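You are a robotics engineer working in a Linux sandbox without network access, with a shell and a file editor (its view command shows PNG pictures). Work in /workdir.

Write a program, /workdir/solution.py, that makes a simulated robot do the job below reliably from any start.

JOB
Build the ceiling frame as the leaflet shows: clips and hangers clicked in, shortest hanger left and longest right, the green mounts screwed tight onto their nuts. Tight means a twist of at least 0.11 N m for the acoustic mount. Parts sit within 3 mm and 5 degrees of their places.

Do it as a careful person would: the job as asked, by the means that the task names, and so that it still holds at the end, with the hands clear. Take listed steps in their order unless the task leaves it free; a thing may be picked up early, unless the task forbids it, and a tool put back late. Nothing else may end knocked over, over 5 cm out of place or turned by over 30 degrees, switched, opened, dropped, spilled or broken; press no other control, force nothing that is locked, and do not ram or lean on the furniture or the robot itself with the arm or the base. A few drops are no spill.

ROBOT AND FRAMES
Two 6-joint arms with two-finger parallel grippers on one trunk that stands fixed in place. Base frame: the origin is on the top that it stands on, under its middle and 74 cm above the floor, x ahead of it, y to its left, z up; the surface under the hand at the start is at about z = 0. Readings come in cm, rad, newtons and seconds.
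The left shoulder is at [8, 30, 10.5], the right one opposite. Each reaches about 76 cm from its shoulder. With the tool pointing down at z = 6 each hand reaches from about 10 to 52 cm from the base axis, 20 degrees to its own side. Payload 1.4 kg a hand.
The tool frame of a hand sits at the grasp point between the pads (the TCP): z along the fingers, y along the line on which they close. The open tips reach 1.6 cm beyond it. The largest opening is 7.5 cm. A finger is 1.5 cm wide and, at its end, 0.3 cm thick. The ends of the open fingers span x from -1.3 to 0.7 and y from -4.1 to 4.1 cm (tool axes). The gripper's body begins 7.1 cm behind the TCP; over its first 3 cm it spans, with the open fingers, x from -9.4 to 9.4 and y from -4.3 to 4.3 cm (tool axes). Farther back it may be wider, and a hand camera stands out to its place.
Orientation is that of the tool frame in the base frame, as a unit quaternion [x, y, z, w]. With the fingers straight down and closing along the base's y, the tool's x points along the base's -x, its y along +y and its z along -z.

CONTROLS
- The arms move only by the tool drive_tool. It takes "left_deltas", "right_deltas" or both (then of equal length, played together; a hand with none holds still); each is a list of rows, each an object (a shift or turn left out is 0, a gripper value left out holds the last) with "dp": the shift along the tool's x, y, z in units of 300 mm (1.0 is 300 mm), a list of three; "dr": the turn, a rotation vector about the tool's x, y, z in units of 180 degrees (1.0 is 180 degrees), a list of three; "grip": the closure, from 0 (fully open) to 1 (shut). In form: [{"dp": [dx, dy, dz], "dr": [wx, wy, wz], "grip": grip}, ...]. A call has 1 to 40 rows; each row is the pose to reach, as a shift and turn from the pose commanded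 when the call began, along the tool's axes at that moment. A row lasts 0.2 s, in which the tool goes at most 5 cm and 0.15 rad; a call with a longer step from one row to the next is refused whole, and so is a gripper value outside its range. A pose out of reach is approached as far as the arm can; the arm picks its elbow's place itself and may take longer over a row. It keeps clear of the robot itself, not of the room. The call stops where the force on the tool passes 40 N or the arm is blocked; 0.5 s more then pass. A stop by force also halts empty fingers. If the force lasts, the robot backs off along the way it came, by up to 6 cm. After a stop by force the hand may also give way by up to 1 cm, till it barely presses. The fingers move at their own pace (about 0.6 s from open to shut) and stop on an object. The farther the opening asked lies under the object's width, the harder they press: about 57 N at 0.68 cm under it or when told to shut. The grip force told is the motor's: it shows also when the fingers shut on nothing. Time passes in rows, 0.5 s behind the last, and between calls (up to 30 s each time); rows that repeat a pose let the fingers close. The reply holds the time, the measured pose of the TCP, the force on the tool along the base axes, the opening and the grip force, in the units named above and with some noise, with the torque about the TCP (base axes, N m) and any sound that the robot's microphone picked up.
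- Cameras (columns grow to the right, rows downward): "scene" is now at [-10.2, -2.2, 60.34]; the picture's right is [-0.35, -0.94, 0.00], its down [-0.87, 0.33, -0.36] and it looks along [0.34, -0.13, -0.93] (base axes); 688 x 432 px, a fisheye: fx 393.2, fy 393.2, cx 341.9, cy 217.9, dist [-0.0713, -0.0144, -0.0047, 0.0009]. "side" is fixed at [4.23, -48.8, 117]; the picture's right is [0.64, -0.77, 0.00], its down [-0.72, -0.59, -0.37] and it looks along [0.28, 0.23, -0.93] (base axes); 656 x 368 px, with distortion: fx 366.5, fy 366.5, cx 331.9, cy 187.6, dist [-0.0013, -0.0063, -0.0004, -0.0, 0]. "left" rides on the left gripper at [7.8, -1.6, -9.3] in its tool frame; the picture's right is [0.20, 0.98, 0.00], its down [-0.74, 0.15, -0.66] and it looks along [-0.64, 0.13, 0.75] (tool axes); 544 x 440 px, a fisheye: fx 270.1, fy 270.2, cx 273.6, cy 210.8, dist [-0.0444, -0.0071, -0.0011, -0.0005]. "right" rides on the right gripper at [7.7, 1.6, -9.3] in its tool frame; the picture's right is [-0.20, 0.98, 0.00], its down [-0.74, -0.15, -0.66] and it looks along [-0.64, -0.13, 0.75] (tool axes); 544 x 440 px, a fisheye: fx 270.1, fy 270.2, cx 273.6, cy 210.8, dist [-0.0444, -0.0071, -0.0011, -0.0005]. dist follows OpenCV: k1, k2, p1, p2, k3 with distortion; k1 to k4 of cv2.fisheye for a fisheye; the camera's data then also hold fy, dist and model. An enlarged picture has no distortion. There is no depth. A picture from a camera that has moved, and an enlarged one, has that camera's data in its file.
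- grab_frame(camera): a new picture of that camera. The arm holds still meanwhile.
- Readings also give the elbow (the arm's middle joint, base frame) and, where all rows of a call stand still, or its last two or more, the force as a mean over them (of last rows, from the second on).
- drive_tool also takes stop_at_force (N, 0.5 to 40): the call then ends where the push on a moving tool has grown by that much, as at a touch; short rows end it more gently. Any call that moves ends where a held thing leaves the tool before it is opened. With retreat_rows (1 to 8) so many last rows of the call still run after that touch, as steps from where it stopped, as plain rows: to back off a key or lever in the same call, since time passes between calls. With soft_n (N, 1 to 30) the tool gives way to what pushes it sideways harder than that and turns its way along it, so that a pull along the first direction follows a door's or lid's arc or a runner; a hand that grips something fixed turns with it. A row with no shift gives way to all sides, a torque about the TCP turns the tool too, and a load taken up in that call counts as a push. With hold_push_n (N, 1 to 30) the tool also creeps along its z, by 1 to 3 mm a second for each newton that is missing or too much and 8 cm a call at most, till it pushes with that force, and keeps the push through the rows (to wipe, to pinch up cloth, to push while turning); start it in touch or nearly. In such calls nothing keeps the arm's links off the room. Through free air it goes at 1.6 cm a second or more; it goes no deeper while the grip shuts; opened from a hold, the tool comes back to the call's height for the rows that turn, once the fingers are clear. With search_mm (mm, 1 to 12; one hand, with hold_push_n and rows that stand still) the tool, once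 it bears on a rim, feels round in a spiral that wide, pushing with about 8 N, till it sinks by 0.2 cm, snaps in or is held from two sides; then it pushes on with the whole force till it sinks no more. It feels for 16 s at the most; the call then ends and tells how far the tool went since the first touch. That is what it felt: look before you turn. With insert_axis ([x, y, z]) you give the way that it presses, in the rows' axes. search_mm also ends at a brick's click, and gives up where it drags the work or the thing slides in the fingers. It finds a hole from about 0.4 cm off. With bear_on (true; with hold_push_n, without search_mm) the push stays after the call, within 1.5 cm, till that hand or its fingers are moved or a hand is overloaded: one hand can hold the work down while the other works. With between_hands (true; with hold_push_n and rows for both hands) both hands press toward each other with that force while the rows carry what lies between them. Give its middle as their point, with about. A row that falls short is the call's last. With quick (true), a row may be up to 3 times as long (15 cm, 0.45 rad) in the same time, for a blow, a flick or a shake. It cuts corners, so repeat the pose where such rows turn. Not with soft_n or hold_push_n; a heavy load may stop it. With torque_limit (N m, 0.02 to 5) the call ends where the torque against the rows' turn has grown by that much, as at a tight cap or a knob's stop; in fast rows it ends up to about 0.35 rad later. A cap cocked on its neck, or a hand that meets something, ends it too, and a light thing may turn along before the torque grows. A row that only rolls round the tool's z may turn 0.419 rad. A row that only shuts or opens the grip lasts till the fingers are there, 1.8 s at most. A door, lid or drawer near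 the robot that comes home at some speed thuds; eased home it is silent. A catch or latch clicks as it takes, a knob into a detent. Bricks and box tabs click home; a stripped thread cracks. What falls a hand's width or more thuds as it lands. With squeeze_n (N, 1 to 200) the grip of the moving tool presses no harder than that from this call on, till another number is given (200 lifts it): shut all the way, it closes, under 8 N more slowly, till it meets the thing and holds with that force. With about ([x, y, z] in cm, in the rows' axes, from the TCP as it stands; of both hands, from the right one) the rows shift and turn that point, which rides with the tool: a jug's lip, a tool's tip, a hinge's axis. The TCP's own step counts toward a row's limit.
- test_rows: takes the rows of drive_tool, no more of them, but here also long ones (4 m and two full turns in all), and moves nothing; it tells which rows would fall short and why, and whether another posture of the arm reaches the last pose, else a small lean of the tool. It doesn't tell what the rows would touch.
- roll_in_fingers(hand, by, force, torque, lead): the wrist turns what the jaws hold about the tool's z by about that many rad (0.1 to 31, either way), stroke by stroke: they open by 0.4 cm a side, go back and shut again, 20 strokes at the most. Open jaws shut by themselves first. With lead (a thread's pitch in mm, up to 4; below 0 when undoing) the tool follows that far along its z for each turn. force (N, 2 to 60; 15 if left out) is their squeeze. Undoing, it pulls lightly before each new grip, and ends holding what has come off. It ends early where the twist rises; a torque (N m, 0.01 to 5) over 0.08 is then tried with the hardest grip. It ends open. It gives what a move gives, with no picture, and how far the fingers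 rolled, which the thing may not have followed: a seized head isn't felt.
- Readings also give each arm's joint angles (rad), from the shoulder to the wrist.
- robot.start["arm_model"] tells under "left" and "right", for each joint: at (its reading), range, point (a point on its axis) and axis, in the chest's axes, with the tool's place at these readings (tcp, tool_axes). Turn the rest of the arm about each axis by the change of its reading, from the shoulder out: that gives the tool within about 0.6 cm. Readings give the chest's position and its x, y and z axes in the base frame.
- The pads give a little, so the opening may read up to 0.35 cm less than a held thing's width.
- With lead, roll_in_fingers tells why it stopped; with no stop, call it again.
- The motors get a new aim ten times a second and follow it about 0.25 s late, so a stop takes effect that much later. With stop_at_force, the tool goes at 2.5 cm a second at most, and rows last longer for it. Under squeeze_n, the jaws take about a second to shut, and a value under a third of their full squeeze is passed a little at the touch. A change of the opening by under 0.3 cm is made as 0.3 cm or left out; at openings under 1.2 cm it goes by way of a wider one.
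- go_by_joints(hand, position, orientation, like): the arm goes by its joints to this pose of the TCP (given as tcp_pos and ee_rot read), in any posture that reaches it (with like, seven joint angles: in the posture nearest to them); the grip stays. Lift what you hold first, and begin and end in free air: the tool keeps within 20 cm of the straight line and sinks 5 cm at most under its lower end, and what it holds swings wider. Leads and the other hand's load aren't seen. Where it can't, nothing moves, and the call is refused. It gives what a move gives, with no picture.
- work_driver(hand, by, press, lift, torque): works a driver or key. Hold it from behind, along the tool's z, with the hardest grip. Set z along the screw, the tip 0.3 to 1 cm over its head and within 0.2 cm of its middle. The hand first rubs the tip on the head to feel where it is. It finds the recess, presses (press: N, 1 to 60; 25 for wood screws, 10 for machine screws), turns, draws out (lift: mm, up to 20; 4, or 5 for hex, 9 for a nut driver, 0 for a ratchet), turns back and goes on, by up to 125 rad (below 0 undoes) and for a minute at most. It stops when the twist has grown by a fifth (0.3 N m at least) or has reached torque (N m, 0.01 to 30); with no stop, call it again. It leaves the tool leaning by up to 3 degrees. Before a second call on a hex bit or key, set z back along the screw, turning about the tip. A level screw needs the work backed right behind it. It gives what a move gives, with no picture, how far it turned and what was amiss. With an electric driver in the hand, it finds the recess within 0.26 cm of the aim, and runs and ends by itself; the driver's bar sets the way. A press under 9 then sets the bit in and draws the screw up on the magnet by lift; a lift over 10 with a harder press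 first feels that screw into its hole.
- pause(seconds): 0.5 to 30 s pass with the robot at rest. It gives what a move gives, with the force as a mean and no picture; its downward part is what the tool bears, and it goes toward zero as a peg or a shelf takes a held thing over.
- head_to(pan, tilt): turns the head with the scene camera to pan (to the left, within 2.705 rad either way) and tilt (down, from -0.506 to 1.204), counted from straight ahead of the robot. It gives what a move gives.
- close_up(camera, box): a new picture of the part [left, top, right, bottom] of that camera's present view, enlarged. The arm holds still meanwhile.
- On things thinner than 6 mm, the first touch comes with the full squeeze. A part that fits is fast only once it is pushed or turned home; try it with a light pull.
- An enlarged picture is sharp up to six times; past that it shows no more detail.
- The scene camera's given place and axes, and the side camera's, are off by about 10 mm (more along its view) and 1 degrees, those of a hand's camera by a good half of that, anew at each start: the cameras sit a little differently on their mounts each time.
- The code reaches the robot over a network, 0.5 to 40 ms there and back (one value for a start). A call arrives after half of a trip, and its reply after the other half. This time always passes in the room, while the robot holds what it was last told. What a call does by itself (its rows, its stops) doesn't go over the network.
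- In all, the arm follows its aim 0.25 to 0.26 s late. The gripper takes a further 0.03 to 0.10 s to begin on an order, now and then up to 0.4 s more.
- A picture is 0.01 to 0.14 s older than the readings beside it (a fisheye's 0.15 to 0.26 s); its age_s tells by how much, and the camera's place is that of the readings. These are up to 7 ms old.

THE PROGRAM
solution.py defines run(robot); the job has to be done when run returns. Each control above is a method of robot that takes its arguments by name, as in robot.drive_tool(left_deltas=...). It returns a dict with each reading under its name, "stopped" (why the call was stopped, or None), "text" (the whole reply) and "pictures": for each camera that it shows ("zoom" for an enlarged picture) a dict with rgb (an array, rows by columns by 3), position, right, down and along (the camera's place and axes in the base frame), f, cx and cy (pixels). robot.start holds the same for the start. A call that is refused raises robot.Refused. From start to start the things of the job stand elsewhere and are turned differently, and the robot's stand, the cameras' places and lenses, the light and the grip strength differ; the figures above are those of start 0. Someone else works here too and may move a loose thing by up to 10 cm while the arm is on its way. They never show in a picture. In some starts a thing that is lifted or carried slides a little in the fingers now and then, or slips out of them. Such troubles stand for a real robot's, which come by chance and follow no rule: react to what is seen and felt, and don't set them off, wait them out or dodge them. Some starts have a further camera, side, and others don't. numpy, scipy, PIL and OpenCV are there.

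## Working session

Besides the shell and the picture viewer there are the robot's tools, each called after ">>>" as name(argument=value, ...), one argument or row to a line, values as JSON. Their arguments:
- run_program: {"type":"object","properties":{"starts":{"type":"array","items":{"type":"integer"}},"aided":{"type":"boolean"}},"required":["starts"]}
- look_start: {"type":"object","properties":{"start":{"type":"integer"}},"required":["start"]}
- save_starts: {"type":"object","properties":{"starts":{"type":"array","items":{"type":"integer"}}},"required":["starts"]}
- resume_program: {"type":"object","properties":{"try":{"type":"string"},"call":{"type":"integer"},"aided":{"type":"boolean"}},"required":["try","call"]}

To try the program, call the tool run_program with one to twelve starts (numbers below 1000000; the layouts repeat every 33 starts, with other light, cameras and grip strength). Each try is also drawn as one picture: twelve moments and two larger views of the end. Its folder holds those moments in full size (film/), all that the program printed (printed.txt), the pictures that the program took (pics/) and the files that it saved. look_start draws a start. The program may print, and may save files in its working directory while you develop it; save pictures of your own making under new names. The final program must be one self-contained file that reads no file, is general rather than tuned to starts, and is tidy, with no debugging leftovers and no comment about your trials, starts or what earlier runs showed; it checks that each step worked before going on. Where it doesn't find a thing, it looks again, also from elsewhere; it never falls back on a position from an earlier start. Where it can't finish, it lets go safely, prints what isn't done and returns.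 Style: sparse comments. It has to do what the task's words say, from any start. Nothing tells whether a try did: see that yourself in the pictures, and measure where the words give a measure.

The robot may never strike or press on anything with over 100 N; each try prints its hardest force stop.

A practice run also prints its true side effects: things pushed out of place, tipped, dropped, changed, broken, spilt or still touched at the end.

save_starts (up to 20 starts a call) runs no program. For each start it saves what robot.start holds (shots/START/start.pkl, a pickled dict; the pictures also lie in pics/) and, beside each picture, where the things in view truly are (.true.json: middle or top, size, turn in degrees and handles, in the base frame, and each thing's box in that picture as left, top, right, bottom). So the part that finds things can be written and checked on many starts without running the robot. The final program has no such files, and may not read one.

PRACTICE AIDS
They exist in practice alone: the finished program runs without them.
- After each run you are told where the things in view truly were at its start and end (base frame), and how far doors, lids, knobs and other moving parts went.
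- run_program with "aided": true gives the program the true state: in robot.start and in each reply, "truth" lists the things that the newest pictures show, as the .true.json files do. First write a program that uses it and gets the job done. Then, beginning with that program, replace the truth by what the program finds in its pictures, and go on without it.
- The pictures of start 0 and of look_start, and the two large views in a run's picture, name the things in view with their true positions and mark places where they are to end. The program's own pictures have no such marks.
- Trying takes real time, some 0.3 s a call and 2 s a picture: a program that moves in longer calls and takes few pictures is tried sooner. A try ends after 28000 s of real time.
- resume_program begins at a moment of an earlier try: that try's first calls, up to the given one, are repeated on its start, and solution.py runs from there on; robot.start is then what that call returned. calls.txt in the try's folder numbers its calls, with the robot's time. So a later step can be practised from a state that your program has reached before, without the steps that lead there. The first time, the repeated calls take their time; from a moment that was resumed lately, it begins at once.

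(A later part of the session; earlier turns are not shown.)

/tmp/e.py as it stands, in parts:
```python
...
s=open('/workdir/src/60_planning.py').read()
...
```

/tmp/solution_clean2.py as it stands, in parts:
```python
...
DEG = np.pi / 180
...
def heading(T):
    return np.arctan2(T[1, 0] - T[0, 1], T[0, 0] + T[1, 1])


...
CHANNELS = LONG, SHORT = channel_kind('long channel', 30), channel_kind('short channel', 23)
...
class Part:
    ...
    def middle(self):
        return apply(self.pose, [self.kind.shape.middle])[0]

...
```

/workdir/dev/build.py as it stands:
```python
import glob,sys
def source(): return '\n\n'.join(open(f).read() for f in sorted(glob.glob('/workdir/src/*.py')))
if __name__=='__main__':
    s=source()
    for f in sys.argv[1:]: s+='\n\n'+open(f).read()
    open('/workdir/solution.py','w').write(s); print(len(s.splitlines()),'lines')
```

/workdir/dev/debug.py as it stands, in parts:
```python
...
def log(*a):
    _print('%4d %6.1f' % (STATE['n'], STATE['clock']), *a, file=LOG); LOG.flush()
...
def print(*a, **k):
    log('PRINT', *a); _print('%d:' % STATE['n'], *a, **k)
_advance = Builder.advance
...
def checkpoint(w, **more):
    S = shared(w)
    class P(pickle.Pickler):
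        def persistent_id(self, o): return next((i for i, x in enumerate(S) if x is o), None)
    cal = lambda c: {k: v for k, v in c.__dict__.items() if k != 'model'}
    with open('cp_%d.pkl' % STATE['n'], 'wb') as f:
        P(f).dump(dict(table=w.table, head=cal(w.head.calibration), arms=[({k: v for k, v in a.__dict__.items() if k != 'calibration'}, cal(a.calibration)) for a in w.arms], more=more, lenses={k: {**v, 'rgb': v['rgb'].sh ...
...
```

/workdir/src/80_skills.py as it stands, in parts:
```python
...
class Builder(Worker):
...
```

View /workdir/out/f555.png

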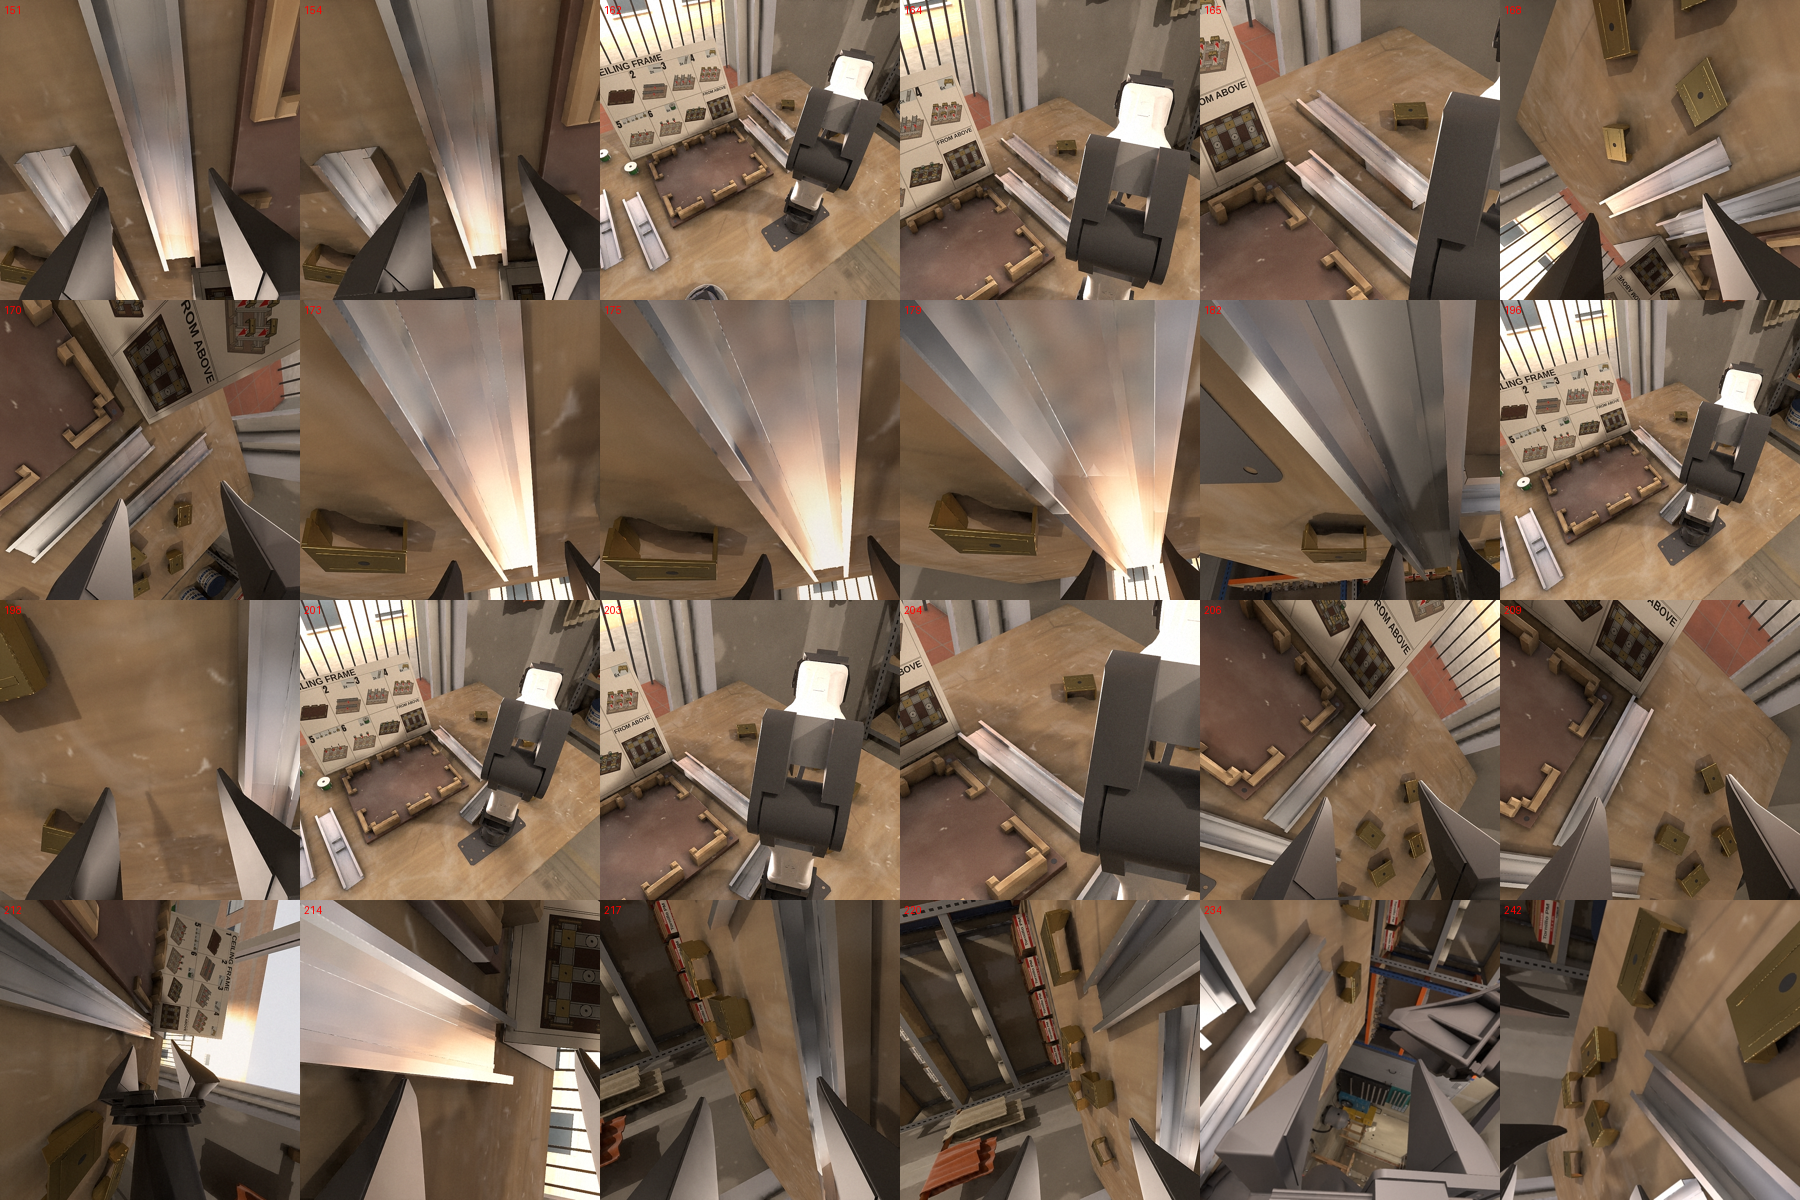

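```bash
cd /workdir; sed -n 1402,1627p solution.py
```

```text
# ---------------------------------------------------------------- planning

BACK = shift(z=-4)


def off_body(arm, q, held=None):
    """How far the hand, with what it holds, keeps from the stand and from its own upper arm."""
    frames, balls = chain(arm.base, q), GUARD * (1, arm.side, 1, 1)
    if held:
        balls = np.vstack([balls, held.balls_in_hand()])
    middles = apply(frames[-1], balls[:, :3])
    offset, upper = middles - frames[1][..., None, :3, 3], frames[1][..., None, :3, 2]
    along = np.clip((offset * upper).sum(-1, keepdims=True), 0, 26.4)
    distance = np.minimum(np.linalg.norm(offset - along * upper, axis=-1) - 4.4, Obstacles(STAND).distance(middles))
    return (distance - balls[:, 3]).min(-1)


def clearance(arm, q, obstacles, opening, held=None):
    """The least distance between the arm, with what it holds, and anything else."""
    middles, radii = arm.balls(q, opening, held)
    distance = np.minimum(middles[..., 2], obstacles.distance(middles))
    return np.minimum(off_body(arm, q, held), (distance - radii).min(-1))


def route(arm, goal, obstacles, opening, random):
    """Joint angles to pass through on a clear way to goal."""
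    start = arm.q()
    ends = np.array([start, goal])
    room = clearance(arm, ends, obstacles, opening, arm.held)
    ends_at = arm.frames(ends)[-1][:, :3, 3]

    def clear(path, margin):
        q = between(path, 0.03)
        away = np.linalg.norm(arm.frames(q)[-1][:, None, :3, 3] - ends_at, axis=-1)
        wanted = np.minimum((room + away * margin / 10 - 0.2).min(1), margin)
        return all((clearance(arm, q[k::4], obstacles, opening, arm.held) >= wanted[k::4]).all()
                   for k in range(min(4, len(q))))

    for margin, wildness in itertools.product((2.0, 1.2), (0.0, 0.04, 0.08, 0.15, 0.3, 0.5, 0.8)):
        paths = []
        for _ in range(60 if wildness else 1):
            vias = start + np.outer((random.uniform(0, 0.35), random.uniform(0.65, 1)), goal - start)
            vias += wildness * (random.normal(size=6) * 0.5 + random.normal(size=(2, 6)) * 0.5
                                + [0, -1.0, 0, -0.6, 0, 0]) * [0.5, 1, 1, 1, 0.5, 1]
            paths.append([start, *np.clip(vias, LOW + 0.03, HIGH - 0.03), goal])
        heights = arm.frames(np.array(paths))[-1][..., 2, 3].sum(1)
        for i in np.argsort(np.abs(np.diff(paths, axis=1)).sum((1, 2)) + (0.1 if arm.held else 0) * heights):
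            if clear(paths[i], margin):
                return paths[i]
    return None


def effort(arm, tools):
    """How awkward each tool pose is for the arm; infinite where it is out of reach or too near the table."""
    cost = np.full(tools.shape[:-2], np.inf)
    where = np.array(tools[..., 2, 2] < -0.3)
    v = arm.calibration.values
    q = joints(arm.base @ twist(v[:6]), tools[where]) - v[6:12]
    spare = np.minimum(room_in_joints(q), q[:, 2] - 0.17) - (0.015 if arm.held else 0.035)
    where[where.copy()] = spare > 0
    tools, q, spare = tools[where], q[spare > 0], spare[spare > 0]
    balls = hand_balls(5, arm.side)[[0, 1, 2, 3, -14, -13, -9, -7, -6, -4, -1]]
    low = (apply(tools, balls[:, :3])[..., 2] - balls[:, 3]).min(-1) < 0.1
    room, near = np.full(len(q), 9.0), ~low & (tools[:, 0, 3] < 30)
    if near.any():
        room[near] = off_body(arm, q[near] - v[12:18] * gravity_torques(q[near]))
    stretched = np.interp(q[:, 2], (0.2, 0.55, 0.8), (3, 0.5, 0))
    cost[where] = (1.5 * (1 + tools[:, 2, 2]) + 0.02 / (spare + 0.02) + stretched
                   + 0.4 * np.maximum(3.5 - room, 0) ** 2 + np.where(low | (room < 0), np.inf, 0))
    return cost


def opening_for(arm, tools, width, obstacles):
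    """The widest of a few openings with which the hand has room in these poses, or None."""
    for opening in np.minimum(width + np.array([2.2, 1.6, 1.1]), 7.5):
        if clearance(arm, arm.solve(np.array(tools)), obstacles, opening).min() > 0.1:
            return opening


class Hop:
    """One carry of a part: by which arm, in which grasp, to which pose, and that in a rest or at a place."""

    def __init__(self, cost, part, arm, grasp, pose, rest, place=None):
        self.cost, self.part, self.arm, self.grasp = cost, part, arm, grasp
        self.pose, self.rest, self.place = pose, rest, place


def free_spots(table, part, obstacles, random, room, rest):
    """Poses on the table in which the part has room in this rest, many of them near where it is."""
    kind = part.kind
    poses = turn('z', random.integers(24, size=4000) * 15 * DEG)
    poses[:, :2, 3] = random.uniform((8, -70), (56, 70), (4000, 2))
    poses[::4, :2, 3] = random.normal(part.middle()[:2], 9, (1000, 2))
    poses = poses @ rest @ turn('z', np.pi * random.integers(2, size=4000))
    feet = apply(poses, kind.balls[:, :3]) * [1, 1, 0]
    free = table.on_top(feet, 8).all(1) & (obstacles.distance(feet).min(1) > room)
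    return poses[free][:(150 if kind is MOUNT else 300 if part.fallen() else 700)]


def plan(table, arms, part, random, regrasps, price):
    """The first hop of the best way to bring a part to a place of its kind, by way of the table if need be."""
    kind, obstacles, places = part.kind, table.obstacles(but=[part]), table.places_for(part)
    stops = [(part.pose, part.rest, None)]
    for rest in part.rests() if regrasps else ():
        stops += [(pose, rest, None) for pose in free_spots(table, part, obstacles, random, 4 - price / 3, rest)]
    spots = len(stops)
    stops += [(table.jig @ place @ alike, None, place) for place in places for alike in kind.alike]
    grasps = [grasp for grasp in (kind.all_grasps if part.fallen() else kind.grasps) if grasp.price <= price]
    grasps += [part.grasp] * part.held()
    holds = np.array([grasp.pose for grasp in grasps])
    holds[-1] = inv(part.in_hand) if part.held() else holds[-1]
    tools = np.array([stop[0] for stop in stops])[:, None] @ holds
    above = tools @ BACK
    above[1:spots] = shift(z=2) @ tools[1:spots] @ shift(z=-1)
    above[spots:] = shift(z=kind.entry + 1.5) @ tools[spots:]
    cost = np.array([effort(arm, tools) + effort(arm, above) for arm in arms]) + [grasp.price for grasp in grasps]
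    cost[:, spots:] *= [2 if grasp.final else np.inf for grasp in grasps]
    cost[:, np.outer([stop[1] is not part.rest for stop in stops], [grasp.rough for grasp in grasps])] = np.inf
    for a, arm in enumerate(arms):
        cost[a] += arm.reluctance(tools)
    checked = set()
    if part.held():
        first = [arm.held is part for arm in arms].index(True), 0, len(grasps) - 1
        cost[:, 0], cost[first] = np.inf, 0
        checked.add(first)

    def passes(a, p, g):
        if (a, p, g) not in checked:
            checked.add((a, p, g))
            way = tools[p, g], tools[p, g] @ shift(z=-1), above[p, g]
            if not opening_for(arms[a], way, grasps[g].width - 0.3 * (p >= spots), obstacles):
                cost[a, p, g] = np.inf
        return np.isfinite(cost[a, p, g])

    for _ in range(600):
        ahead = [np.r_[np.full(spots, np.inf), np.zeros(len(stops) - spots)]]
        for _ in range(1 + regrasps):
            holding = (cost + ahead[-1][:, None])[:, 1:].min(1)
            ahead.append(np.minimum(ahead[0], 2.5 + (cost + holding[:, None]).min((0, 2))))
        total, p, hops = ahead[-1][0], 0, []
        if not np.isfinite(total):
            return None
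        for remaining in ahead[-2::-1]:
            if p < spots:
                then = cost + remaining[:, None]
                then[:, 0] = np.inf
                a, g = np.unravel_index((cost[:, p] + then.min(1)).argmin(), holding.shape)
                hops.append((a, g, p, then[a, :, g].argmin()))
                p = hops[-1][3]
        if all([passes(a, p, g) and passes(a, to, g) for a, g, p, to in hops]):
            a, g, _, to = hops[0]
            return Hop(total, part, arms[a], grasps[g], *stops[to])
    return None


def next_hop(table, arms, parts, random):
    """The best hop for any of the parts; simple ways are tried first."""
    hops = []
    for regrasps, price, fair in ((0, 0.8, 6.5), (2, 0.8, 12), (4, 4, 0)):
        hops += [hop for part in parts if (hop := plan(table, arms, part, random, regrasps, price))]
        if any(hop.cost < fair for hop in hops):
            break
    return min(hops, key=lambda hop: hop.cost, default=None)


def snatch(table, arms, part, random, count=30000):
    """A first hop for a part that is hemmed in: the roomiest of many rough grasps from all sides."""
    kind, obstacles = part.kind, table.obstacles(but=[part])
    which = random.integers(len(kind.spans), size=count)
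    cants, depths = random.uniform(-0.45, 0.45, count), random.uniform(0.2, 0.9, count)
    holds = (random.choice(kind.alike, count) @ np.array([span for span, _ in kind.spans])[which]
             @ turn('x', np.pi * random.integers(2, size=count)) @ turn('y', random.uniform(0, 2 * np.pi, count))
             @ turn('x', cants) @ twist(np.outer(depths - 1.6, (0, 0, 1, 0, 0, 0))))
    tools = part.pose @ holds
    hops = []
    for arm, (i, (_, width)) in itertools.product(arms, enumerate(kind.spans)):
        some = np.flatnonzero(which == i)
        cost = effort(arm, tools[some]) + effort(arm, tools[some] @ BACK) + arm.reluctance(tools[some])
        some, cost = some[np.isfinite(cost)], cost[np.isfinite(cost)]
        if len(some):
            balls = hand_balls(width + 1.1, arm.side)
            own = (kind.shape.distance(apply(holds[some], balls[:, :3])) - balls[:, 3]).min(1)
            way = np.array([tools[some] @ shift(z=-back) for back in (0, 1, 2.5, 4)] + [shift(z=1.5) @ tools[some]])
            room = clearance(arm, arm.solve(way), obstacles, width + 1.1).min(0)
            cost += 4 * np.abs(cants[some]) - 2 * depths[some] + 1 / np.clip(room + 0.2, 1e-3, 1.5)
            cost += 20 * np.maximum(0.65 - np.abs(tools[some, 2, 0]), 0) * (part.rest is ON_HEAD)
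            hops += [Hop(c, part, arm, Grasp(holds[j], width, False, 2), part.pose, part.rest)
                     for c, j in zip(cost, some) if c < 99 and own[some == j] > 0]
    return min(hops, key=lambda hop: hop.cost, default=None)


def spot_aside(table, arm, random):
    """A handy free pose and rest for the held part, or else those that it came from."""
    part, obstacles = arm.held, table.obstacles()
    ways = [(part.kind.rest(part.pose), part.rest)] if part.grasp.rough else [(rest, rest) for rest in part.rests()]
    if part.rest is ON_HEAD:
        # Let go aslant, the mount topples onto its side, from where it can be righted
        tool = part.pose @ inv(part.in_hand)
        ways.insert(0, (MOUNT.rest(tool @ turn('y', np.copysign(78 * DEG, -tool[2, 0])) @ part.in_hand), ON_SIDE))
    for tilt, rest in ways:
        poses = free_spots(table, part, obstacles, random, 3, tilt)
        tools = poses @ inv(part.in_hand)
        above = shift(z=2) @ tools @ shift(z=-1)
        cost = effort(arm, tools) + effort(arm, above)
        for i in np.argsort(cost)[:40]:
            if np.isfinite(cost[i]) and opening_for(arm, [tools[i], above[i]], part.width, obstacles):
                return poses[i], rest
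    return part.pose, part.rest


def turning_range(arm, seat, obstacles):
    """The longest row of tool poses, clockwise, in which the arm can hold the mount that sits at seat."""
    best = []
    for lean in range(0, 49, 6):
        grasps = pinches((0, 0, 2.75), 3.8, range(180, -360, -6), [lean], 0.8)
        tools = shift(*seat[:3, 3]) @ np.array([grasp.pose for grasp in grasps])
        q = arm.solve(np.array([tools, shift(z=1.5) @ tools]))
        free = ((room_in_joints(q) > 0.04) & (q[..., 2] > 0.25)).all(0) & (clearance(arm, q[0], obstacles, 5) > 0.6)
        ends = np.flatnonzero(np.diff(np.r_[0, free, 0])).reshape(-1, 2)
        for first, last in ends:
            if last - first > 1.1 * len(best):
                best = tools[first:last]
    return best


# ---------------------------------------------------------------- finding things and getting about
```

```bash
cd /workdir; sed -n 385,408p solution.py; sed -n 694,786p solution.py
```

```text
HANGERS = [hanger_kind('short hanger', 7.5, 0, 6.2, 1.0), hanger_kind('medium hanger', 9.5, 0, 8.2, 1.0),
           hanger_kind('long hanger', 11.5, 6, 7.0, 0.58)]
ON_HEAD, ON_SIDE = MOUNT.all_rests[1:]
CLIP.detailed = clip_shape(True)
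LONG.family = SHORT.family = CHANNELS
HANGERS[0].family = HANGERS[1].family = HANGERS[2].family = HANGERS
JIG = jig_shape()
LEAFLET = Shape([box(0, 0.3, -21.15, 21.15, 0, 30.2)])

# The head's pole and the arms' bases as boxes, and the balls round a hand that the robot keeps off them
STAND = [(shift(), (-4.4, -4.4, 0), (4.4, 4.4, 7.4), 0),
         (shift(0.6, 0, 9) @ turn('y', -20 * DEG), (-2, -2.1, 0), (2, 2.1, 60), 0),
         *[(shift(6, 30 * s), (-3.5, -y, 0), (3.5, y, z), 0) for s in SIDES for y, z in ((10.9, 7), (3.5, 13.3))]]
PEDESTALS = Shape([apply(T, box(*np.c_[low, high].ravel())) for T, low, high, _ in STAND[:1] + STAND[2:]])
GUARD = np.array([(-3.95, 0, -7.15, 7.4), (8.3, -1.85, -11.3, 2), (-0.35, 3.5, -0.5, 2), (-0.35, -3.5, -0.5, 2)])

# The places in the jig's frame, step by step
STEPS = [[(LONG, shift(x, 0, 1.2) @ turn('z', np.pi / 2)) for x in COLUMNS],
         [(SHORT, shift(0, y, 3.0)) for y in ROWS],
         [(CLIP, shift(x, y, 1.9) @ turn('z', np.pi / 2)) for x in COLUMNS for y in ROWS],
         *[[(kind, shift(0, y, 3.08))] for kind, y in zip(HANGERS, ROWS)],
         [(MOUNT, shift(0, y, 2.01 + kind.shape.high[2])) for kind, y in zip(HANGERS, ROWS)]]


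# ---------------------------------------------------------------- kinematics

JOINT_AXES = 'zyyyxz'
LINKS = [shift(2, 0, 10.5), shift(z=26.4), shift(z=25.22), shift(z=7.41), shift(), shift(4.39, 0, 16.62)]
LOW = np.array([-2.5, -1.53, 0.1, -1.29, -1.53, -2.055])
HIGH = np.array([2.5, 2.05, 2.8, 1.776, 1.53, 2.055])
STIFFNESS = np.array([80, 80, 80, 10, 10, 10.0])  # N m / rad


def chain(base, q):
    """The frame behind each joint, and last the tool's."""
    frames, T = [], base
    for i, axis in enumerate(JOINT_AXES):
        frames.append(T @ turn(axis, q[..., i]))
        T = frames[-1] @ LINKS[i]
    return frames + [T]


def joints(base, tool):
    """Joint angles for tool poses; the elbow's angle is 0 where they are too far."""
    W = inv(base) @ tool @ inv(LINKS[5])
    x, y, z = np.moveaxis(W[..., :3, 3], -1, 0)
    swing = np.arctan2(y, x)
    W = turn('z', -swing) @ W
    pitch = np.arctan2(W[..., 0, 2], W[..., 2, 2]) % (2 * np.pi)
    lean = -np.arcsin(np.clip(W[..., 1, 2], -1, 1))
    roll = np.arctan2(W[..., 1, 0], W[..., 1, 1])
    out, up = np.hypot(x, y) - 2 - 7.41 * np.sin(pitch), z - 10.5 - 7.41 * np.cos(pitch)
    elbow = np.arccos(np.clip((out ** 2 + up ** 2 - 26.4 ** 2 - 25.22 ** 2) / (2 * 26.4 * 25.22), -1, 1))
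    shoulder = np.arctan2(out, up) - np.arctan2(25.22 * np.sin(elbow), 26.4 + 25.22 * np.cos(elbow))
    return np.stack([swing, shoulder, elbow, pitch - shoulder - elbow, lean, roll], -1)


def room_in_joints(q):
    return np.minimum(q - LOW, HIGH - q).min(-1)


def gravity_torques(q):
    frames = chain(np.eye(4), q)
    at = [T[..., :3, 3] for T in frames]
    weights = [(1, 1.4, (at[1] + at[2]) / 2), (2, 1.0, (at[2] + at[3]) / 2), (3, 0.45, at[4]),
               (5, 0.9, apply(frames[6], [[-3, 0, -10]])[..., 0, :])]
    return np.stack([
        sum((frames[j][..., :3, 'xyz'.index(axis)] * np.cross(where - at[j], [0, 0, -0.0981 * mass])).sum(-1)
            for last, mass, where in weights if last >= j)
        for j, axis in enumerate(JOINT_AXES)], -1)


class Calibration:
    """Learns, from where a camera finds itself to be, how it differs from what is read."""

    def __init__(self, model, mean, sigma, noise):
        self.model, self.noise = model, noise
        self.mean, self.stiffness = np.array(mean, float), np.diag(np.asarray(sigma, float) ** -2)
        self.values, self.cov = self.mean.copy(), np.linalg.inv(self.stiffness)
        self.readings, self.poses, self.roots = [], [], []

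    def slopes(self, readings):
        poses = self.model(self.values, readings)
        steps = 1e-5 * np.eye(len(self.values))
        return poses, np.stack([untwist(inv(poses) @ self.model(self.values + s, readings)) / 1e-5 for s in steps], -1)

    def predict(self, reading):
        """The camera's pose, and the covariance of that in its own frame."""
        poses, J = self.slopes(reading[None])
        return poses[0], J[0] @ self.cov @ J[0].T + self.noise

    def fix(self, which, mean, information):
        self.mean[which] = self.values[which] = mean
        self.stiffness[which, which] = information
        self.update()

    def add(self, reading, pose, information):
        information = np.linalg.solve(np.eye(6) + information @ self.noise, information)
        size, axes = np.linalg.eigh((information + information.T) / 2)
        self.readings.append(reading)
        self.poses.append(pose)
        self.roots.append((axes * np.sqrt(np.maximum(size, 0))).T)
        self.update()

    def update(self):
        self.cov = np.linalg.inv(self.stiffness)
        readings, seen, roots = np.array(self.readings), np.array(self.poses), np.array(self.roots)
        for _ in range(2 if self.poses else 0):
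            poses, J = self.slopes(readings)
            error = (roots @ untwist(inv(poses) @ seen)[..., None])[..., 0]
            trust = 1 / (1 + (error ** 2).sum(1) / 25) if len(seen) > 8 else np.ones(len(seen))
            J = roots @ J
            self.cov = np.linalg.inv(np.einsum('n,nia,nib->ab', trust, J, J) + self.stiffness)
            self.values += self.cov @ (np.einsum('n,nia,ni->a', trust, J, error)
                                       - self.stiffness @ (self.values - self.mean))
```

```bash
cd /workdir; sed -n 1091,1260p solution.py; cat dev/lg.sh
```

```text
# ---------------------------------------------------------------- what is where

FIXED = spread(0.02, 0.05)


class Part:
    """A part; its rest is one of its kind's, or None where it does not lie flat on the table."""

    def __init__(self, kind, rest, pose):
        self.kind, self.rest, self.pose = kind, rest, pose
        self.in_hand = self.grasp = self.width = self.place = None
        self.vague = True
        self.lost = self.fast = False
        self.turned = 0
        self.tried = []

    def held(self):
        return self.in_hand is not None

    def balls_in_hand(self):
        return np.c_[apply(self.in_hand, self.kind.balls[:, :3]), self.kind.balls[:, 3]]

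    def fallen(self):
        return not any(self.rest is rest for rest in self.kind.rests)

    def rests(self):
        return self.kind.all_rests if self.fallen() else self.kind.rests

    def doubt(self, far, degrees):
        if self.rest is None:
            return spread(far, degrees)
        along = 2.5 if self.vague and self.kind in CHANNELS else far
        return moved(spread((along, far, 0.06), (0.6, 0.8, degrees)), inv(self.rest))

    def lay(self, pose):
        self.pose = pose
        if self.rest is not None:
            T = pose @ self.kind.alike @ inv(self.rest)
            T = T[np.argmax(T[:, 2, 2] - 0.02 * (np.arange(len(T)) > 0))]
            self.pose = flat(*T[:2, 3], heading(T)) @ self.rest

    def settle(self, pose):
        """Takes on any pose, and with it the rest that it is in, if it is in one."""
        self.rest, self.pose = None, pose
        middle = self.middle()
        for rest in self.kind.all_rests:
            upward = ((pose @ self.kind.alike)[:, 2, :3] @ rest[2, :3]).max()
            height = apply(rest, [self.kind.shape.middle])[0, 2]
            if upward > np.cos(min(0.18, 0.6 / self.kind.shape.radius)) and middle[2] < height + 0.7:
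                self.rest = rest
        self.lay(pose)

    def middle(self):
        return apply(self.pose, [self.kind.shape.middle])[0]

    def corners(self, pose=None):
        grid = np.linspace(self.kind.shape.low, self.kind.shape.high, 5)
        return apply(self.pose if pose is None else pose, list(itertools.product(*grid.T)))


class Obstacles:
    def __init__(self, boxes):
        """boxes: (pose, low corner, high corner, growth) each."""
        self.back = inv(np.array([T @ shift(*(np.add(low, high) / 2)) for T, low, high, _ in boxes]))
        self.half = np.array([np.subtract(high, low) / 2 + grow for _, low, high, grow in boxes])

    def distance(self, points):
        """From each point to the nearest box, up to 12 cm."""
        least = np.full(points.shape[:-1], 12.0)
        cloud = points.reshape(-1, 3)
        centre, size = (cloud.min(0) + cloud.max(0)) / 2, np.linalg.norm(np.ptp(cloud, axis=0)) / 2
        for back, half in zip(self.back, self.half):
            if np.linalg.norm(np.maximum(np.abs(apply(back, [centre])) - half, 0)) < size + 12:
                beyond = np.maximum(np.abs(apply(back, points)) - half, 0)
                least = np.minimum(least, np.sqrt((beyond ** 2).sum(-1)))
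        return least


class Table:
    def __init__(self):
        self.jig = self.leaflet = None
        self.loose, self.fitted = [], []
        self.frame = JIG

    def fit_in(self, part, place):
        self.loose.remove(part)
        self.fitted.append(part)
        part.place, part.pose, part.fast = place, self.jig @ place, part.kind is not MOUNT
        self.reshape()

    def take_out(self, part, wrong_rod=True):
        self.fitted.remove(part)
        self.loose.append(part)
        part.tried += [part.place] * wrong_rod
        part.place, part.rest, part.turned = None, None, 0
        self.reshape()

    def reshape(self):
        self.frame = Shape(JIG.solids + [S for part in self.fitted for S in part.kind.shape.placed(part.place)])

    def undone(self):
        """The kinds and places, in the leaflet's order, of the parts that are not fast yet."""
        return [(kind, place) for step in STEPS for kind, place in step
                if not any(part.place is place and part.fast for part in self.fitted)]

    def places_for(self, part):
        """The free places of a part. A mount takes the thread of one rod only and tries them longest first."""
        places = [place for kind, place in self.undone() if kind is part.kind]
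        if part.kind is MOUNT:
            return [min(places, key=lambda place: (sum(place is other for other in part.tried), -place[2, 3]))]
        return places

    def bodies(self, but=None):
        """What may hide a loose part."""
        return [(self.frame, self.jig), (LEAFLET, self.leaflet), (PEDESTALS, np.eye(4))] + [
            (part.kind.shape, part.pose) for part in self.loose if part is not but and not part.held()]

    def obstacles(self, but=(), arm=None):
        boxes = [(self.jig, S.min((0, 1)), S.max((0, 1)), 0) for S in JIG.solids if np.ptp(S[..., 2]) > 1]
        boxes += [(self.leaflet, LEAFLET.low, LEAFLET.high, 0.5), (self.leaflet, (0, -17, 0), (16, 17, 30), 0), *STAND]
        for part in self.loose + self.fitted:
            if part not in but and not part.held():
                grow = 0 if part in self.fitted else 0.5 if part.vague else 0.2
                boxes += [(part.pose, low, high, grow) for low, high in part.kind.boxes]
        if arm:
            boxes += [(shift(*p), (0, 0, 0), (0, 0, 0), r) for p, r in zip(*arm.balls(arm.q(), 7.5)) if r > 1]
            boxes.append((arm.frames(arm.q())[1], (0, 0, 0), LINKS[1][:3, 3], 4.5))
        return Obstacles(boxes)

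    def has_room_for(self, part):
        """Whether a part that seems to be there is neither a picture on the leaflet nor one that is known."""
        x, y, _ = apply(inv(self.leaflet), [part.middle()])[0]
        twins = [other for other in self.loose + self.fitted if other.kind is part.kind and other is not part]
        alone = all(np.linalg.norm(twin.middle() - part.middle()) > 1.5 for twin in twins)
        return alone and (x < -0.8 or abs(y) > 21.5)

    def on_top(self, points, margin=0.0):
        """Whether points lie over the table, and off the jig and the leaflet."""
        x, y, _ = np.moveaxis(apply(inv(self.jig), points), -1, 0)
        return ((np.asarray(points)[..., 0] > margin - 5) & (x < 36 - margin) & (np.abs(y) < 62.5 - margin)
                & ((np.abs(y) > np.where(x > 17.5, 21, 17)) | (x < -13.5) | (np.abs(x - 15.5) < 2)))


class Hunt:
    """How likely a missing part is to lie at each point of a grid over the table and the jig."""

    def __init__(self, table, part):
        self.part = part
        cells = np.array(list(itertools.product(np.arange(-39, 36, 3.0), np.arange(-60, 61, 3.0), [1])))
        self.on_jig = (np.abs(cells[:, :2]) < (15.5, 18.5)).all(1)
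        self.cells = apply(table.jig, cells) + np.outer(self.on_jig, (0, 0, 3))
        free = table.on_top(self.cells) & (table.obstacles().distance(self.cells) > 1)
        self.chance = np.where(self.on_jig, 0.3 * (part is not None), free)
        if part:
            self.chance /= 1 + (np.linalg.norm((self.cells - part.middle())[:, :2], axis=1) / 12) ** 3
        apart = np.linalg.norm(self.cells[:, None] - self.cells, axis=2)
        self.clutter = np.where(table.on_top(self.cells, 7) & ~self.on_jig, np.nan, 0)
        self.nearness = np.exp(-(apart / 9) ** 2) * (self.on_jig[:, None] == self.on_jig)

    def next_aim(self):
        best = (self.nearness @ self.chance).argmax()
        self.chance *= 1 - 0.5 * self.nearness[best]
        return self.cells[best], self.on_jig[best]

    def rule_out(self, look, bodies, reach, factor):
        seen = np.all([look.sees(self.cells + corner, bodies) for corner in rectangle(-2, 2, -2, 2, 0)], 0)
        seen &= np.linalg.norm(self.cells - look.camera[:3, 3], axis=1) < reach
        self.chance[seen & ~self.on_jig] *= factor
        view = look.view
        edges = np.clip(view.steepness() - 0.15, 0, 0.3) * view.beside(look.cover(bodies), 13)
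#!/bin/bash
# lg.sh run from to [grep -v pattern] [width]
awk -v a=$2 -v b=$3 '$1>=a && $1<=b' /workdir/runs/$1/log.txt | grep -v "${4:- fit [lrs]}" | sed 's/ M \[[^]]*\]//; s/[a-z]* hand out of reach, approached as far as the arm can/OOR/; s/  */ /g' | cut -c1-${5:-170}
```

```bash
cd /workdir; cp -r src /tmp/src_clean2; cat > /tmp/nopause.py <<'E'
def advance(self):
    checkpoint(self)
    log('KNOWN', ' '.join('%s(%.1f,%.1f,%.0f)%s' % (p.kind.name[0] + p.kind.name.split()[-1][:2], *p.middle()[:2], heading(p.pose) / DEG, '?' * p.lost) for p in self.table.loose if p.kind in CHANNELS))
    if STATE['n'] > 225: self.patience = 0; return
    _advance(self)
Builder.advance = advance
E
python3 dev/build.py dev/debug.py /tmp/nopause.py
```

```text
2366 lines
```

>>> run_program(
  starts=[555],
  aided=false,
)

```text
start 555: the program ran to its end; ended at 314 s after 231 calls; force stops 0; side effects: none; picture: runs/058_start555/film.png
truly, at the start (base frame, cm): long channel middle [35.7, -39.8, 0.9], turned 2.0 degrees; long channel middle [41.7, -48.1, 0.9], turned 0.0 degrees; short channel middle [26.6, 6.5, 0.9], turned 4.0 degrees; short channel middle [32.9, 15.6, 0.9], turned 0.0 degrees; short channel middle [33.0, 22.5, 0.9], turned -1.0 degrees; saddle clip middle [10.0, -47.4, 1.6], turned -13.0 degrees; saddle clip middle [15.4, -61.8, 1.6], turned -172.0 degrees; saddle clip middle [31.9, -56.7, 1.6], turned -90.0 degrees; saddle clip middle [26.9, -64.9, 1.6], turned 152.0 degrees; saddle clip middle [47.2, -58.9, 1.6], turned -125.0 degrees; saddle clip middle [37.5, -69.0, 1.6], turned -120.0 degrees; short hanger middle [37.7, 34.0, 1.3], turned 42.0 degrees; medium hanger middle [51.3, 31.5, 1.3], turned -81.0 degrees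; long hanger middle [25.7, 31.4, 1.0], turned -19.0 degrees; acoustic mount middle [48.0, 4.6, 1.5], turned -168.0 degrees; acoustic mount middle [58.7, 11.5, 1.5], turned 119.0 degrees
truly, at the end (base frame, cm): long channel middle [28.8, -17.0, 2.1], turned 90.0 degrees; long channel middle [43.2, -17.1, 2.1], turned 90.0 degrees; short channel middle [36.0, -27.5, 3.9], turned 0.0 degrees; short channel middle [36.0, -6.5, 3.9], turned 0.0 degrees; short channel middle [33.0, 22.5, 0.9], turned -1.0 degrees; saddle clip middle [10.0, -47.4, 1.6], turned -13.0 degrees; saddle clip middle [15.4, -61.8, 1.6], turned -172.0 degrees; saddle clip middle [31.9, -56.7, 1.6], turned -90.0 degrees; saddle clip middle [26.9, -64.9, 1.6], turned 152.0 degrees; saddle clip middle [47.2, -58.9, 1.6], turned -125.0 degrees; saddle clip middle [37.5, -69.0, 1.6], turned -120.0 degrees; short hanger middle [37.7, 34.0, 1.3], turned 42.0 degrees; medium hanger middle [51.3, 31.5, 1.3], turned -81.0 degrees; long hanger middle [25.7, 31.4, 1.0], turned -19.0 degrees; acoustic mount middle [48.0, 4.6, 1.5], turned -168.0 degrees; acoustic mount middle [58.7, 11.5, 1.5], turned 119.0 degrees
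231: Not done: short channel, clip, clip, clip, clip, clip, clip, short hanger, medium hanger, long hanger, mount, mount, mount
real 379 s, cpu 64 s
```

```bash
cd /workdir; cat runs/057_start555/pics/154_zoom.json; echo; grep -n "KNOWN\|HOP" runs/058_start555/log.txt | cut -c1-260; cat > solution.py <<'E'
def run(robot):
    print(robot.start['text'][:1500])
E
```

```text
{"position": [27.09, -38.62, 13.18], "right": [0.1872, 0.9817, 0.033], "down": [0.7485, -0.1643, 0.6425], "along": [0.6363, -0.0956, -0.7656], "f": 329.5, "cx": 296.7, "cy": 332.3, "age_s": 0.157}
167: 125  161.5 KNOWN sch(28,7) mmo(49,5) ccl(48,-59) lch(42,-48) lch(36,-39) sch(34,23) sch(34,16) sha(39,35) lha(27,32) mmo(60,12) mmo(57,20) mha(53,32) ccl(16,-61) ccl(33,-56) ccl(28,-64) ccl(38,-69) ccl(11,-47) missing []
168: 125  161.5 KNOWN sch(27.5,7.1,4) lch(42.4,-47.7,179) lch(36.5,-39.4,2) sch(34.2,23.0,178) sch(34.1,16.3,-0)
169: 125  161.5 HOP long channel right [ 36.5 -39.4   0.9] lean 0 to [ 29.6 -17.4   3.5] lean 0 w 4.7 PLACE cost 2.7
201: 137  178.1 KNOWN sch(27.5,7.1,4) lch(42.4,-47.7,179) lch(36.6,-39.4,2) sch(34.2,23.0,178) sch(34.1,16.3,-0)
202: 137  178.1 HOP long channel right [ 36.6 -39.4   0.9] lean 0 to [ 29.6 -17.4   3.5] lean 0 w 4.7 PLACE cost 2.7
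222: 150  195.9 KNOWN sch(27.5,7.1,4) lch(42.4,-47.7,179) sch(34.2,23.0,178) sch(34.1,16.3,-0)
223: 150  195.9 HOP long channel right [ 42.4 -47.7   0.9] lean 8 to [ 44.  -17.7   3.6] lean 8 w 4.7 PLACE cost 2.9
254: 161  214.7 KNOWN sch(27.5,7.1,4) lch(42.6,-47.6,179) sch(34.2,23.0,178) sch(34.1,16.3,-0)
255: 161  214.7 HOP long channel right [ 42.6 -47.6   0.9] lean 8 to [ 44.  -17.7   3.6] lean 8 w 4.7 PLACE cost 2.7
280: 179  238.0 KNOWN sch(27.5,7.1,4) sch(34.2,23.0,178) sch(34.1,16.3,-0)
281: 179  238.0 HOP short channel right [27.5  7.1  0.9] lean 8 to [ 35.6 -27.    5.4] lean 8 w 4.7 PLACE cost 2.8
312: 190  258.3 KNOWN sch(27.6,7.0,4) sch(34.2,23.0,178) sch(34.1,16.3,-0)
313: 190  258.3 HOP short channel right [27.6  7.   0.9] lean 8 to [ 35.6 -27.    5.4] lean 8 w 4.7 PLACE cost 2.7
336: 206  278.4 KNOWN sch(34.2,23.0,178) sch(34.1,16.3,-0)
337: 206  278.4 HOP short channel left [34.1 16.3  0.9] lean 24 to [35.3 -6.   5.4] lean 24 w 4.7 PLACE cost 3.5
368: 217  293.2 KNOWN sch(34.2,23.0,178) sch(34.0,16.1,-0)
369: 217  293.2 HOP short channel left [34.  16.1  0.9] lean 24 to [35.3 -6.   5.4] lean 24 w 4.7 PLACE cost 3.2
389: 230  309.6 KNOWN sch(34.2,23.0,178)
```

>>> resume_program(
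  try="057_start555",
  call=134,
)

```text
start 555: the program ran to its end; ended at 184 s after 0 calls; force stops 0; side effects: cf long0 is still touched; picture: runs/059_start555/film.png
truly, at the start (base frame, cm): long channel middle [35.7, -39.8, 0.9], turned 2.0 degrees; long channel middle [41.7, -48.1, 0.9], turned 0.0 degrees; short channel middle [26.6, 6.5, 0.9], turned 4.0 degrees; short channel middle [32.9, 15.6, 0.9], turned 0.0 degrees; short channel middle [33.0, 22.5, 0.9], turned -1.0 degrees; saddle clip middle [10.0, -47.4, 1.6], turned -13.0 degrees; saddle clip middle [15.4, -61.8, 1.6], turned -172.0 degrees; saddle clip middle [31.9, -56.7, 1.6], turned -90.0 degrees; saddle clip middle [26.9, -64.9, 1.6], turned 152.0 degrees; saddle clip middle [47.2, -58.9, 1.6], turned -125.0 degrees; saddle clip middle [37.5, -69.0, 1.6], turned -120.0 degrees; short hanger middle [37.7, 34.0, 1.3], turned 42.0 degrees; medium hanger middle [51.3, 31.5, 1.3], turned -81.0 degrees; long hanger middle [25.7, 31.4, 1.0], turned -19.0 degrees; acoustic mount middle [48.0, 4.6, 1.5], turned -168.0 degrees; acoustic mount middle [58.7, 11.5, 1.5], turned 119.0 degrees
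truly, at the end (base frame, cm): long channel middle [35.7, -39.8, 0.9], turned 2.0 degrees; long channel middle [47.8, -49.0, 0.9], turned 0.0 degrees; short channel middle [26.6, 6.5, 0.9], turned 4.0 degrees; short channel middle [32.9, 15.6, 0.9], turned 0.0 degrees; short channel middle [33.0, 22.5, 0.9], turned -1.0 degrees; saddle clip middle [10.0, -47.4, 1.6], turned -13.0 degrees; saddle clip middle [15.4, -61.8, 1.6], turned -172.0 degrees; saddle clip middle [31.9, -56.7, 1.6], turned -90.0 degrees; saddle clip middle [26.9, -64.9, 1.6], turned 152.0 degrees; saddle clip middle [47.2, -58.9, 1.6], turned -125.0 degrees; saddle clip middle [37.5, -69.0, 1.6], turned -120.0 degrees; short hanger middle [37.7, 34.0, 1.3], turned 42.0 degrees; medium hanger middle [51.3, 31.5, 1.3], turned -81.0 degrees; long hanger middle [25.7, 31.4, 1.0], turned -19.0 degrees; acoustic mount middle [48.0, 4.6, 1.5], turned -168.0 degrees; acoustic mount middle [58.7, 11.5, 1.5], turned 119.0 degrees
clock: 184.2
left_tcp_pos: [28.21, 36.76, 13.29]
left_ee_rot: [-0.151, 0.974, 0.024, 0.169]
left_wrist_force: [-0.3, -0.6, 0.3]
left_mean force: [0.37, 0.08, 0.07]
left_wrist_torque: [0.0, 0.0, -0.02]
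left_grip_width: 7.49
left_finger_force: 0.1
left_joint angles: [-0.297, -0.302, 0.0, 2.046, 1.056, 1.573, 0.01]
left_elbow: [0.41, 28.31, 35.68]
right_tcp_pos: [34.74, -39.83, 1.85]
right_ee_rot: [-0.002, 1.0, 0.018, -0.002]
right_wrist_force: [-0.8, 0.6, 0.7]
right_mean force: [-0.56, 0.25, -0.13]
right_wrist_torque: [-0.02, -0.04, 0.03]
right_grip_width: 4.64
right_finger_force: 60.4
right_joint angles: [-0.304, 0.367, 0.0, 1.822, 0.967, 1.536, -0.307]
right_elbow: [16.9, -33.4, 35.2]
right joints allow a turn about the tool's z of: [2.443, -1.745]
chest position: [0.01, 0.02, 10.51]
chest axes: [[1.0, 0.0, 0.0], [0.0, 1.0, 0.0], [0.0, 0.0, 1.0]]
head pan, tilt: [-0.565, 0.867]
```

>>> resume_program(
  try="057_start555",
  call=191,
)

```text
start 555: the program ran to its end; ended at 344 s after 0 calls; force stops 0; side effects: none; picture: runs/060_start555/film.png
truly, at the start (base frame, cm): long channel middle [35.7, -39.8, 0.9], turned 2.0 degrees; long channel middle [41.7, -48.1, 0.9], turned 0.0 degrees; short channel middle [26.6, 6.5, 0.9], turned 4.0 degrees; short channel middle [32.9, 15.6, 0.9], turned 0.0 degrees; short channel middle [33.0, 22.5, 0.9], turned -1.0 degrees; saddle clip middle [10.0, -47.4, 1.6], turned -13.0 degrees; saddle clip middle [15.4, -61.8, 1.6], turned -172.0 degrees; saddle clip middle [31.9, -56.7, 1.6], turned -90.0 degrees; saddle clip middle [26.9, -64.9, 1.6], turned 152.0 degrees; saddle clip middle [47.2, -58.9, 1.6], turned -125.0 degrees; saddle clip middle [37.5, -69.0, 1.6], turned -120.0 degrees; short hanger middle [37.7, 34.0, 1.3], turned 42.0 degrees; medium hanger middle [51.3, 31.5, 1.3], turned -81.0 degrees; long hanger middle [25.7, 31.4, 1.0], turned -19.0 degrees; acoustic mount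 middle [48.0, 4.6, 1.5], turned -168.0 degrees; acoustic mount middle [58.7, 11.5, 1.5], turned 119.0 degrees
truly, at the end (base frame, cm): long channel middle [21.0, -51.1, 0.9], turned -54.0 degrees; long channel middle [19.1, -42.4, 2.4], turned -73.0 degrees; short channel middle [26.6, 6.5, 0.9], turned 4.0 degrees; short channel middle [32.9, 15.6, 0.9], turned 0.0 degrees; short channel middle [33.0, 22.5, 0.9], turned -1.0 degrees; saddle clip middle [10.0, -47.4, 1.6], turned -13.0 degrees; saddle clip middle [15.4, -61.8, 1.6], turned -172.0 degrees; saddle clip middle [34.6, -55.1, 1.6], turned -63.0 degrees; saddle clip middle [24.9, -68.9, 1.6], turned 94.0 degrees; saddle clip middle [47.2, -58.9, 1.6], turned -125.0 degrees; saddle clip middle [37.5, -69.0, 1.6], turned -120.0 degrees; short hanger middle [37.7, 34.0, 1.3], turned 42.0 degrees; medium hanger middle [51.3, 31.5, 1.3], turned -81.0 degrees; long hanger middle [25.7, 31.4, 1.0], turned -19.0 degrees; acoustic mount middle [48.0, 4.6, 1.5], turned -168.0 degrees; acoustic mount middle [58.7, 11.5, 1.5], turned 119.0 degrees
clock: 343.6
left_tcp_pos: [23.16, -38.2, 13.05]
left_ee_rot: [-0.154, 0.802, -0.558, 0.145]
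left_wrist_force: [0.1, -3.3, 0.6]
left_wrist_torque: [0.08, -0.02, 0.02]
left_grip_width: 6.91
left_finger_force: 0.0
left_joint angles: [1.3, 0.897, 0.0, 1.136, -0.117, 1.733, 1.566]
left_elbow: [12.01, 8.19, 26.99]
left hand out of reach, approached as far as the arm can: row 24 (row 24: the arm would meet the other arm; short by 1.7 cm and 0.035 rad)
right_tcp_pos: [18.6, -49.79, 13.75]
right_ee_rot: [0.471, 0.865, -0.083, 0.153]
right_wrist_force: [0.4, -2.1, 0.8]
right_wrist_torque: [0.0, 0.01, 0.03]
right_grip_width: 6.91
right_finger_force: 0.0
right_joint angles: [-1.005, -0.3, 0.0, 2.026, 1.065, 1.569, -0.007]
right_elbow: [2.9, -25.12, 35.69]
left joints allow a turn about the tool's z of: [0.0, -0.349]
chest position: [0.01, 0.02, 10.51]
chest axes: [[1.0, 0.0, 0.0], [0.0, 1.0, 0.0], [0.0, 0.0, 1.0]]
head pan, tilt: [-0.759, 0.728]
```

>>> resume_program(
  try="057_start555",
  call=215,
)

```text
start 555: the program ran to its end; ended at 444 s after 0 calls; force stops 0; side effects: none; picture: runs/061_start555/film.png
truly, at the start (base frame, cm): long channel middle [35.7, -39.8, 0.9], turned 2.0 degrees; long channel middle [41.7, -48.1, 0.9], turned 0.0 degrees; short channel middle [26.6, 6.5, 0.9], turned 4.0 degrees; short channel middle [32.9, 15.6, 0.9], turned 0.0 degrees; short channel middle [33.0, 22.5, 0.9], turned -1.0 degrees; saddle clip middle [10.0, -47.4, 1.6], turned -13.0 degrees; saddle clip middle [15.4, -61.8, 1.6], turned -172.0 degrees; saddle clip middle [31.9, -56.7, 1.6], turned -90.0 degrees; saddle clip middle [26.9, -64.9, 1.6], turned 152.0 degrees; saddle clip middle [47.2, -58.9, 1.6], turned -125.0 degrees; saddle clip middle [37.5, -69.0, 1.6], turned -120.0 degrees; short hanger middle [37.7, 34.0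, 1.3], turned 42.0 degrees; medium hanger middle [51.3, 31.5, 1.3], turned -81.0 degrees; long hanger middle [25.7, 31.4, 1.0], turned -19.0 degrees; acoustic mount middle [48.0, 4.6, 1.5], turned -168.0 degrees; acoustic mount middle [58.7, 11.5, 1.5], turned 119.0 degrees
truly, at the end (base frame, cm): long channel middle [21.0, -51.1, 0.9], turned -54.0 degrees; long channel middle [19.1, -42.4, 2.4], turned -73.0 degrees; short channel middle [26.6, 6.5, 0.9], turned 4.0 degrees; short channel middle [32.9, 15.6, 0.9], turned 0.0 degrees; short channel middle [33.0, 22.5, 0.9], turned -1.0 degrees; saddle clip middle [10.0, -47.4, 1.6], turned -13.0 degrees; saddle clip middle [15.4, -61.8, 1.6], turned -172.0 degrees; saddle clip middle [34.6, -55.1, 1.6], turned -63.0 degrees; saddle clip middle [24.9, -68.9, 1.6], turned 94.0 degrees; saddle clip middle [47.2, -58.9, 1.6], turned -125.0 degrees; saddle clip middle [37.5, -69.0, 1.6], turned -120.0 degrees; short hanger middle [37.7, 34.0, 1.3], turned 42.0 degrees; medium hanger middle [51.3, 31.5, 1.3], turned -81.0 degrees; long hanger middle [25.7, 31.4, 1.0], turned -19.0 degrees; acoustic mount middle [48.0, 4.6, 1.5], turned -168.0 degrees; acoustic mount middle [58.7, 11.5, 1.5], turned 119.0 degrees
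clock: 444.4
left_tcp_pos: [17.94, -39.29, 23.93]
left_ee_rot: [-0.209, 0.793, -0.558, 0.124]
left_wrist_force: [-0.9, 0.1, 0.0]
left_wrist_torque: [-0.01, -0.01, 0.0]
left_grip_width: 6.91
left_finger_force: 0.0
left_joint angles: [1.41, 0.885, 0.0, 0.73, 0.328, 1.868, 1.724]
left_elbow: [9.61, 7.89, 27.19]
left hand out of reach, approached as far as the arm can: row 1 (row 1: the arm would meet the other arm; short by 1.0 cm and 0.0 rad)
right_tcp_pos: [18.57, -49.74, 13.73]
right_ee_rot: [0.471, 0.864, -0.084, 0.153]
right_wrist_force: [0.0, -1.5, 0.6]
right_wrist_torque: [0.0, 0.01, 0.02]
right_grip_width: 6.91
right_finger_force: 0.0
right_joint angles: [-1.005, -0.302, 0.0, 2.028, 1.065, 1.567, -0.007]
right_elbow: [2.9, -25.12, 35.69]
left joints allow a turn about the tool's z of: [0.0, -0.175]
chest position: [0.01, 0.02, 10.51]
chest axes: [[1.0, 0.0, 0.0], [0.0, 1.0, 0.0], [0.0, 0.0, 1.0]]
head pan, tilt: [-0.759, 0.728]
```

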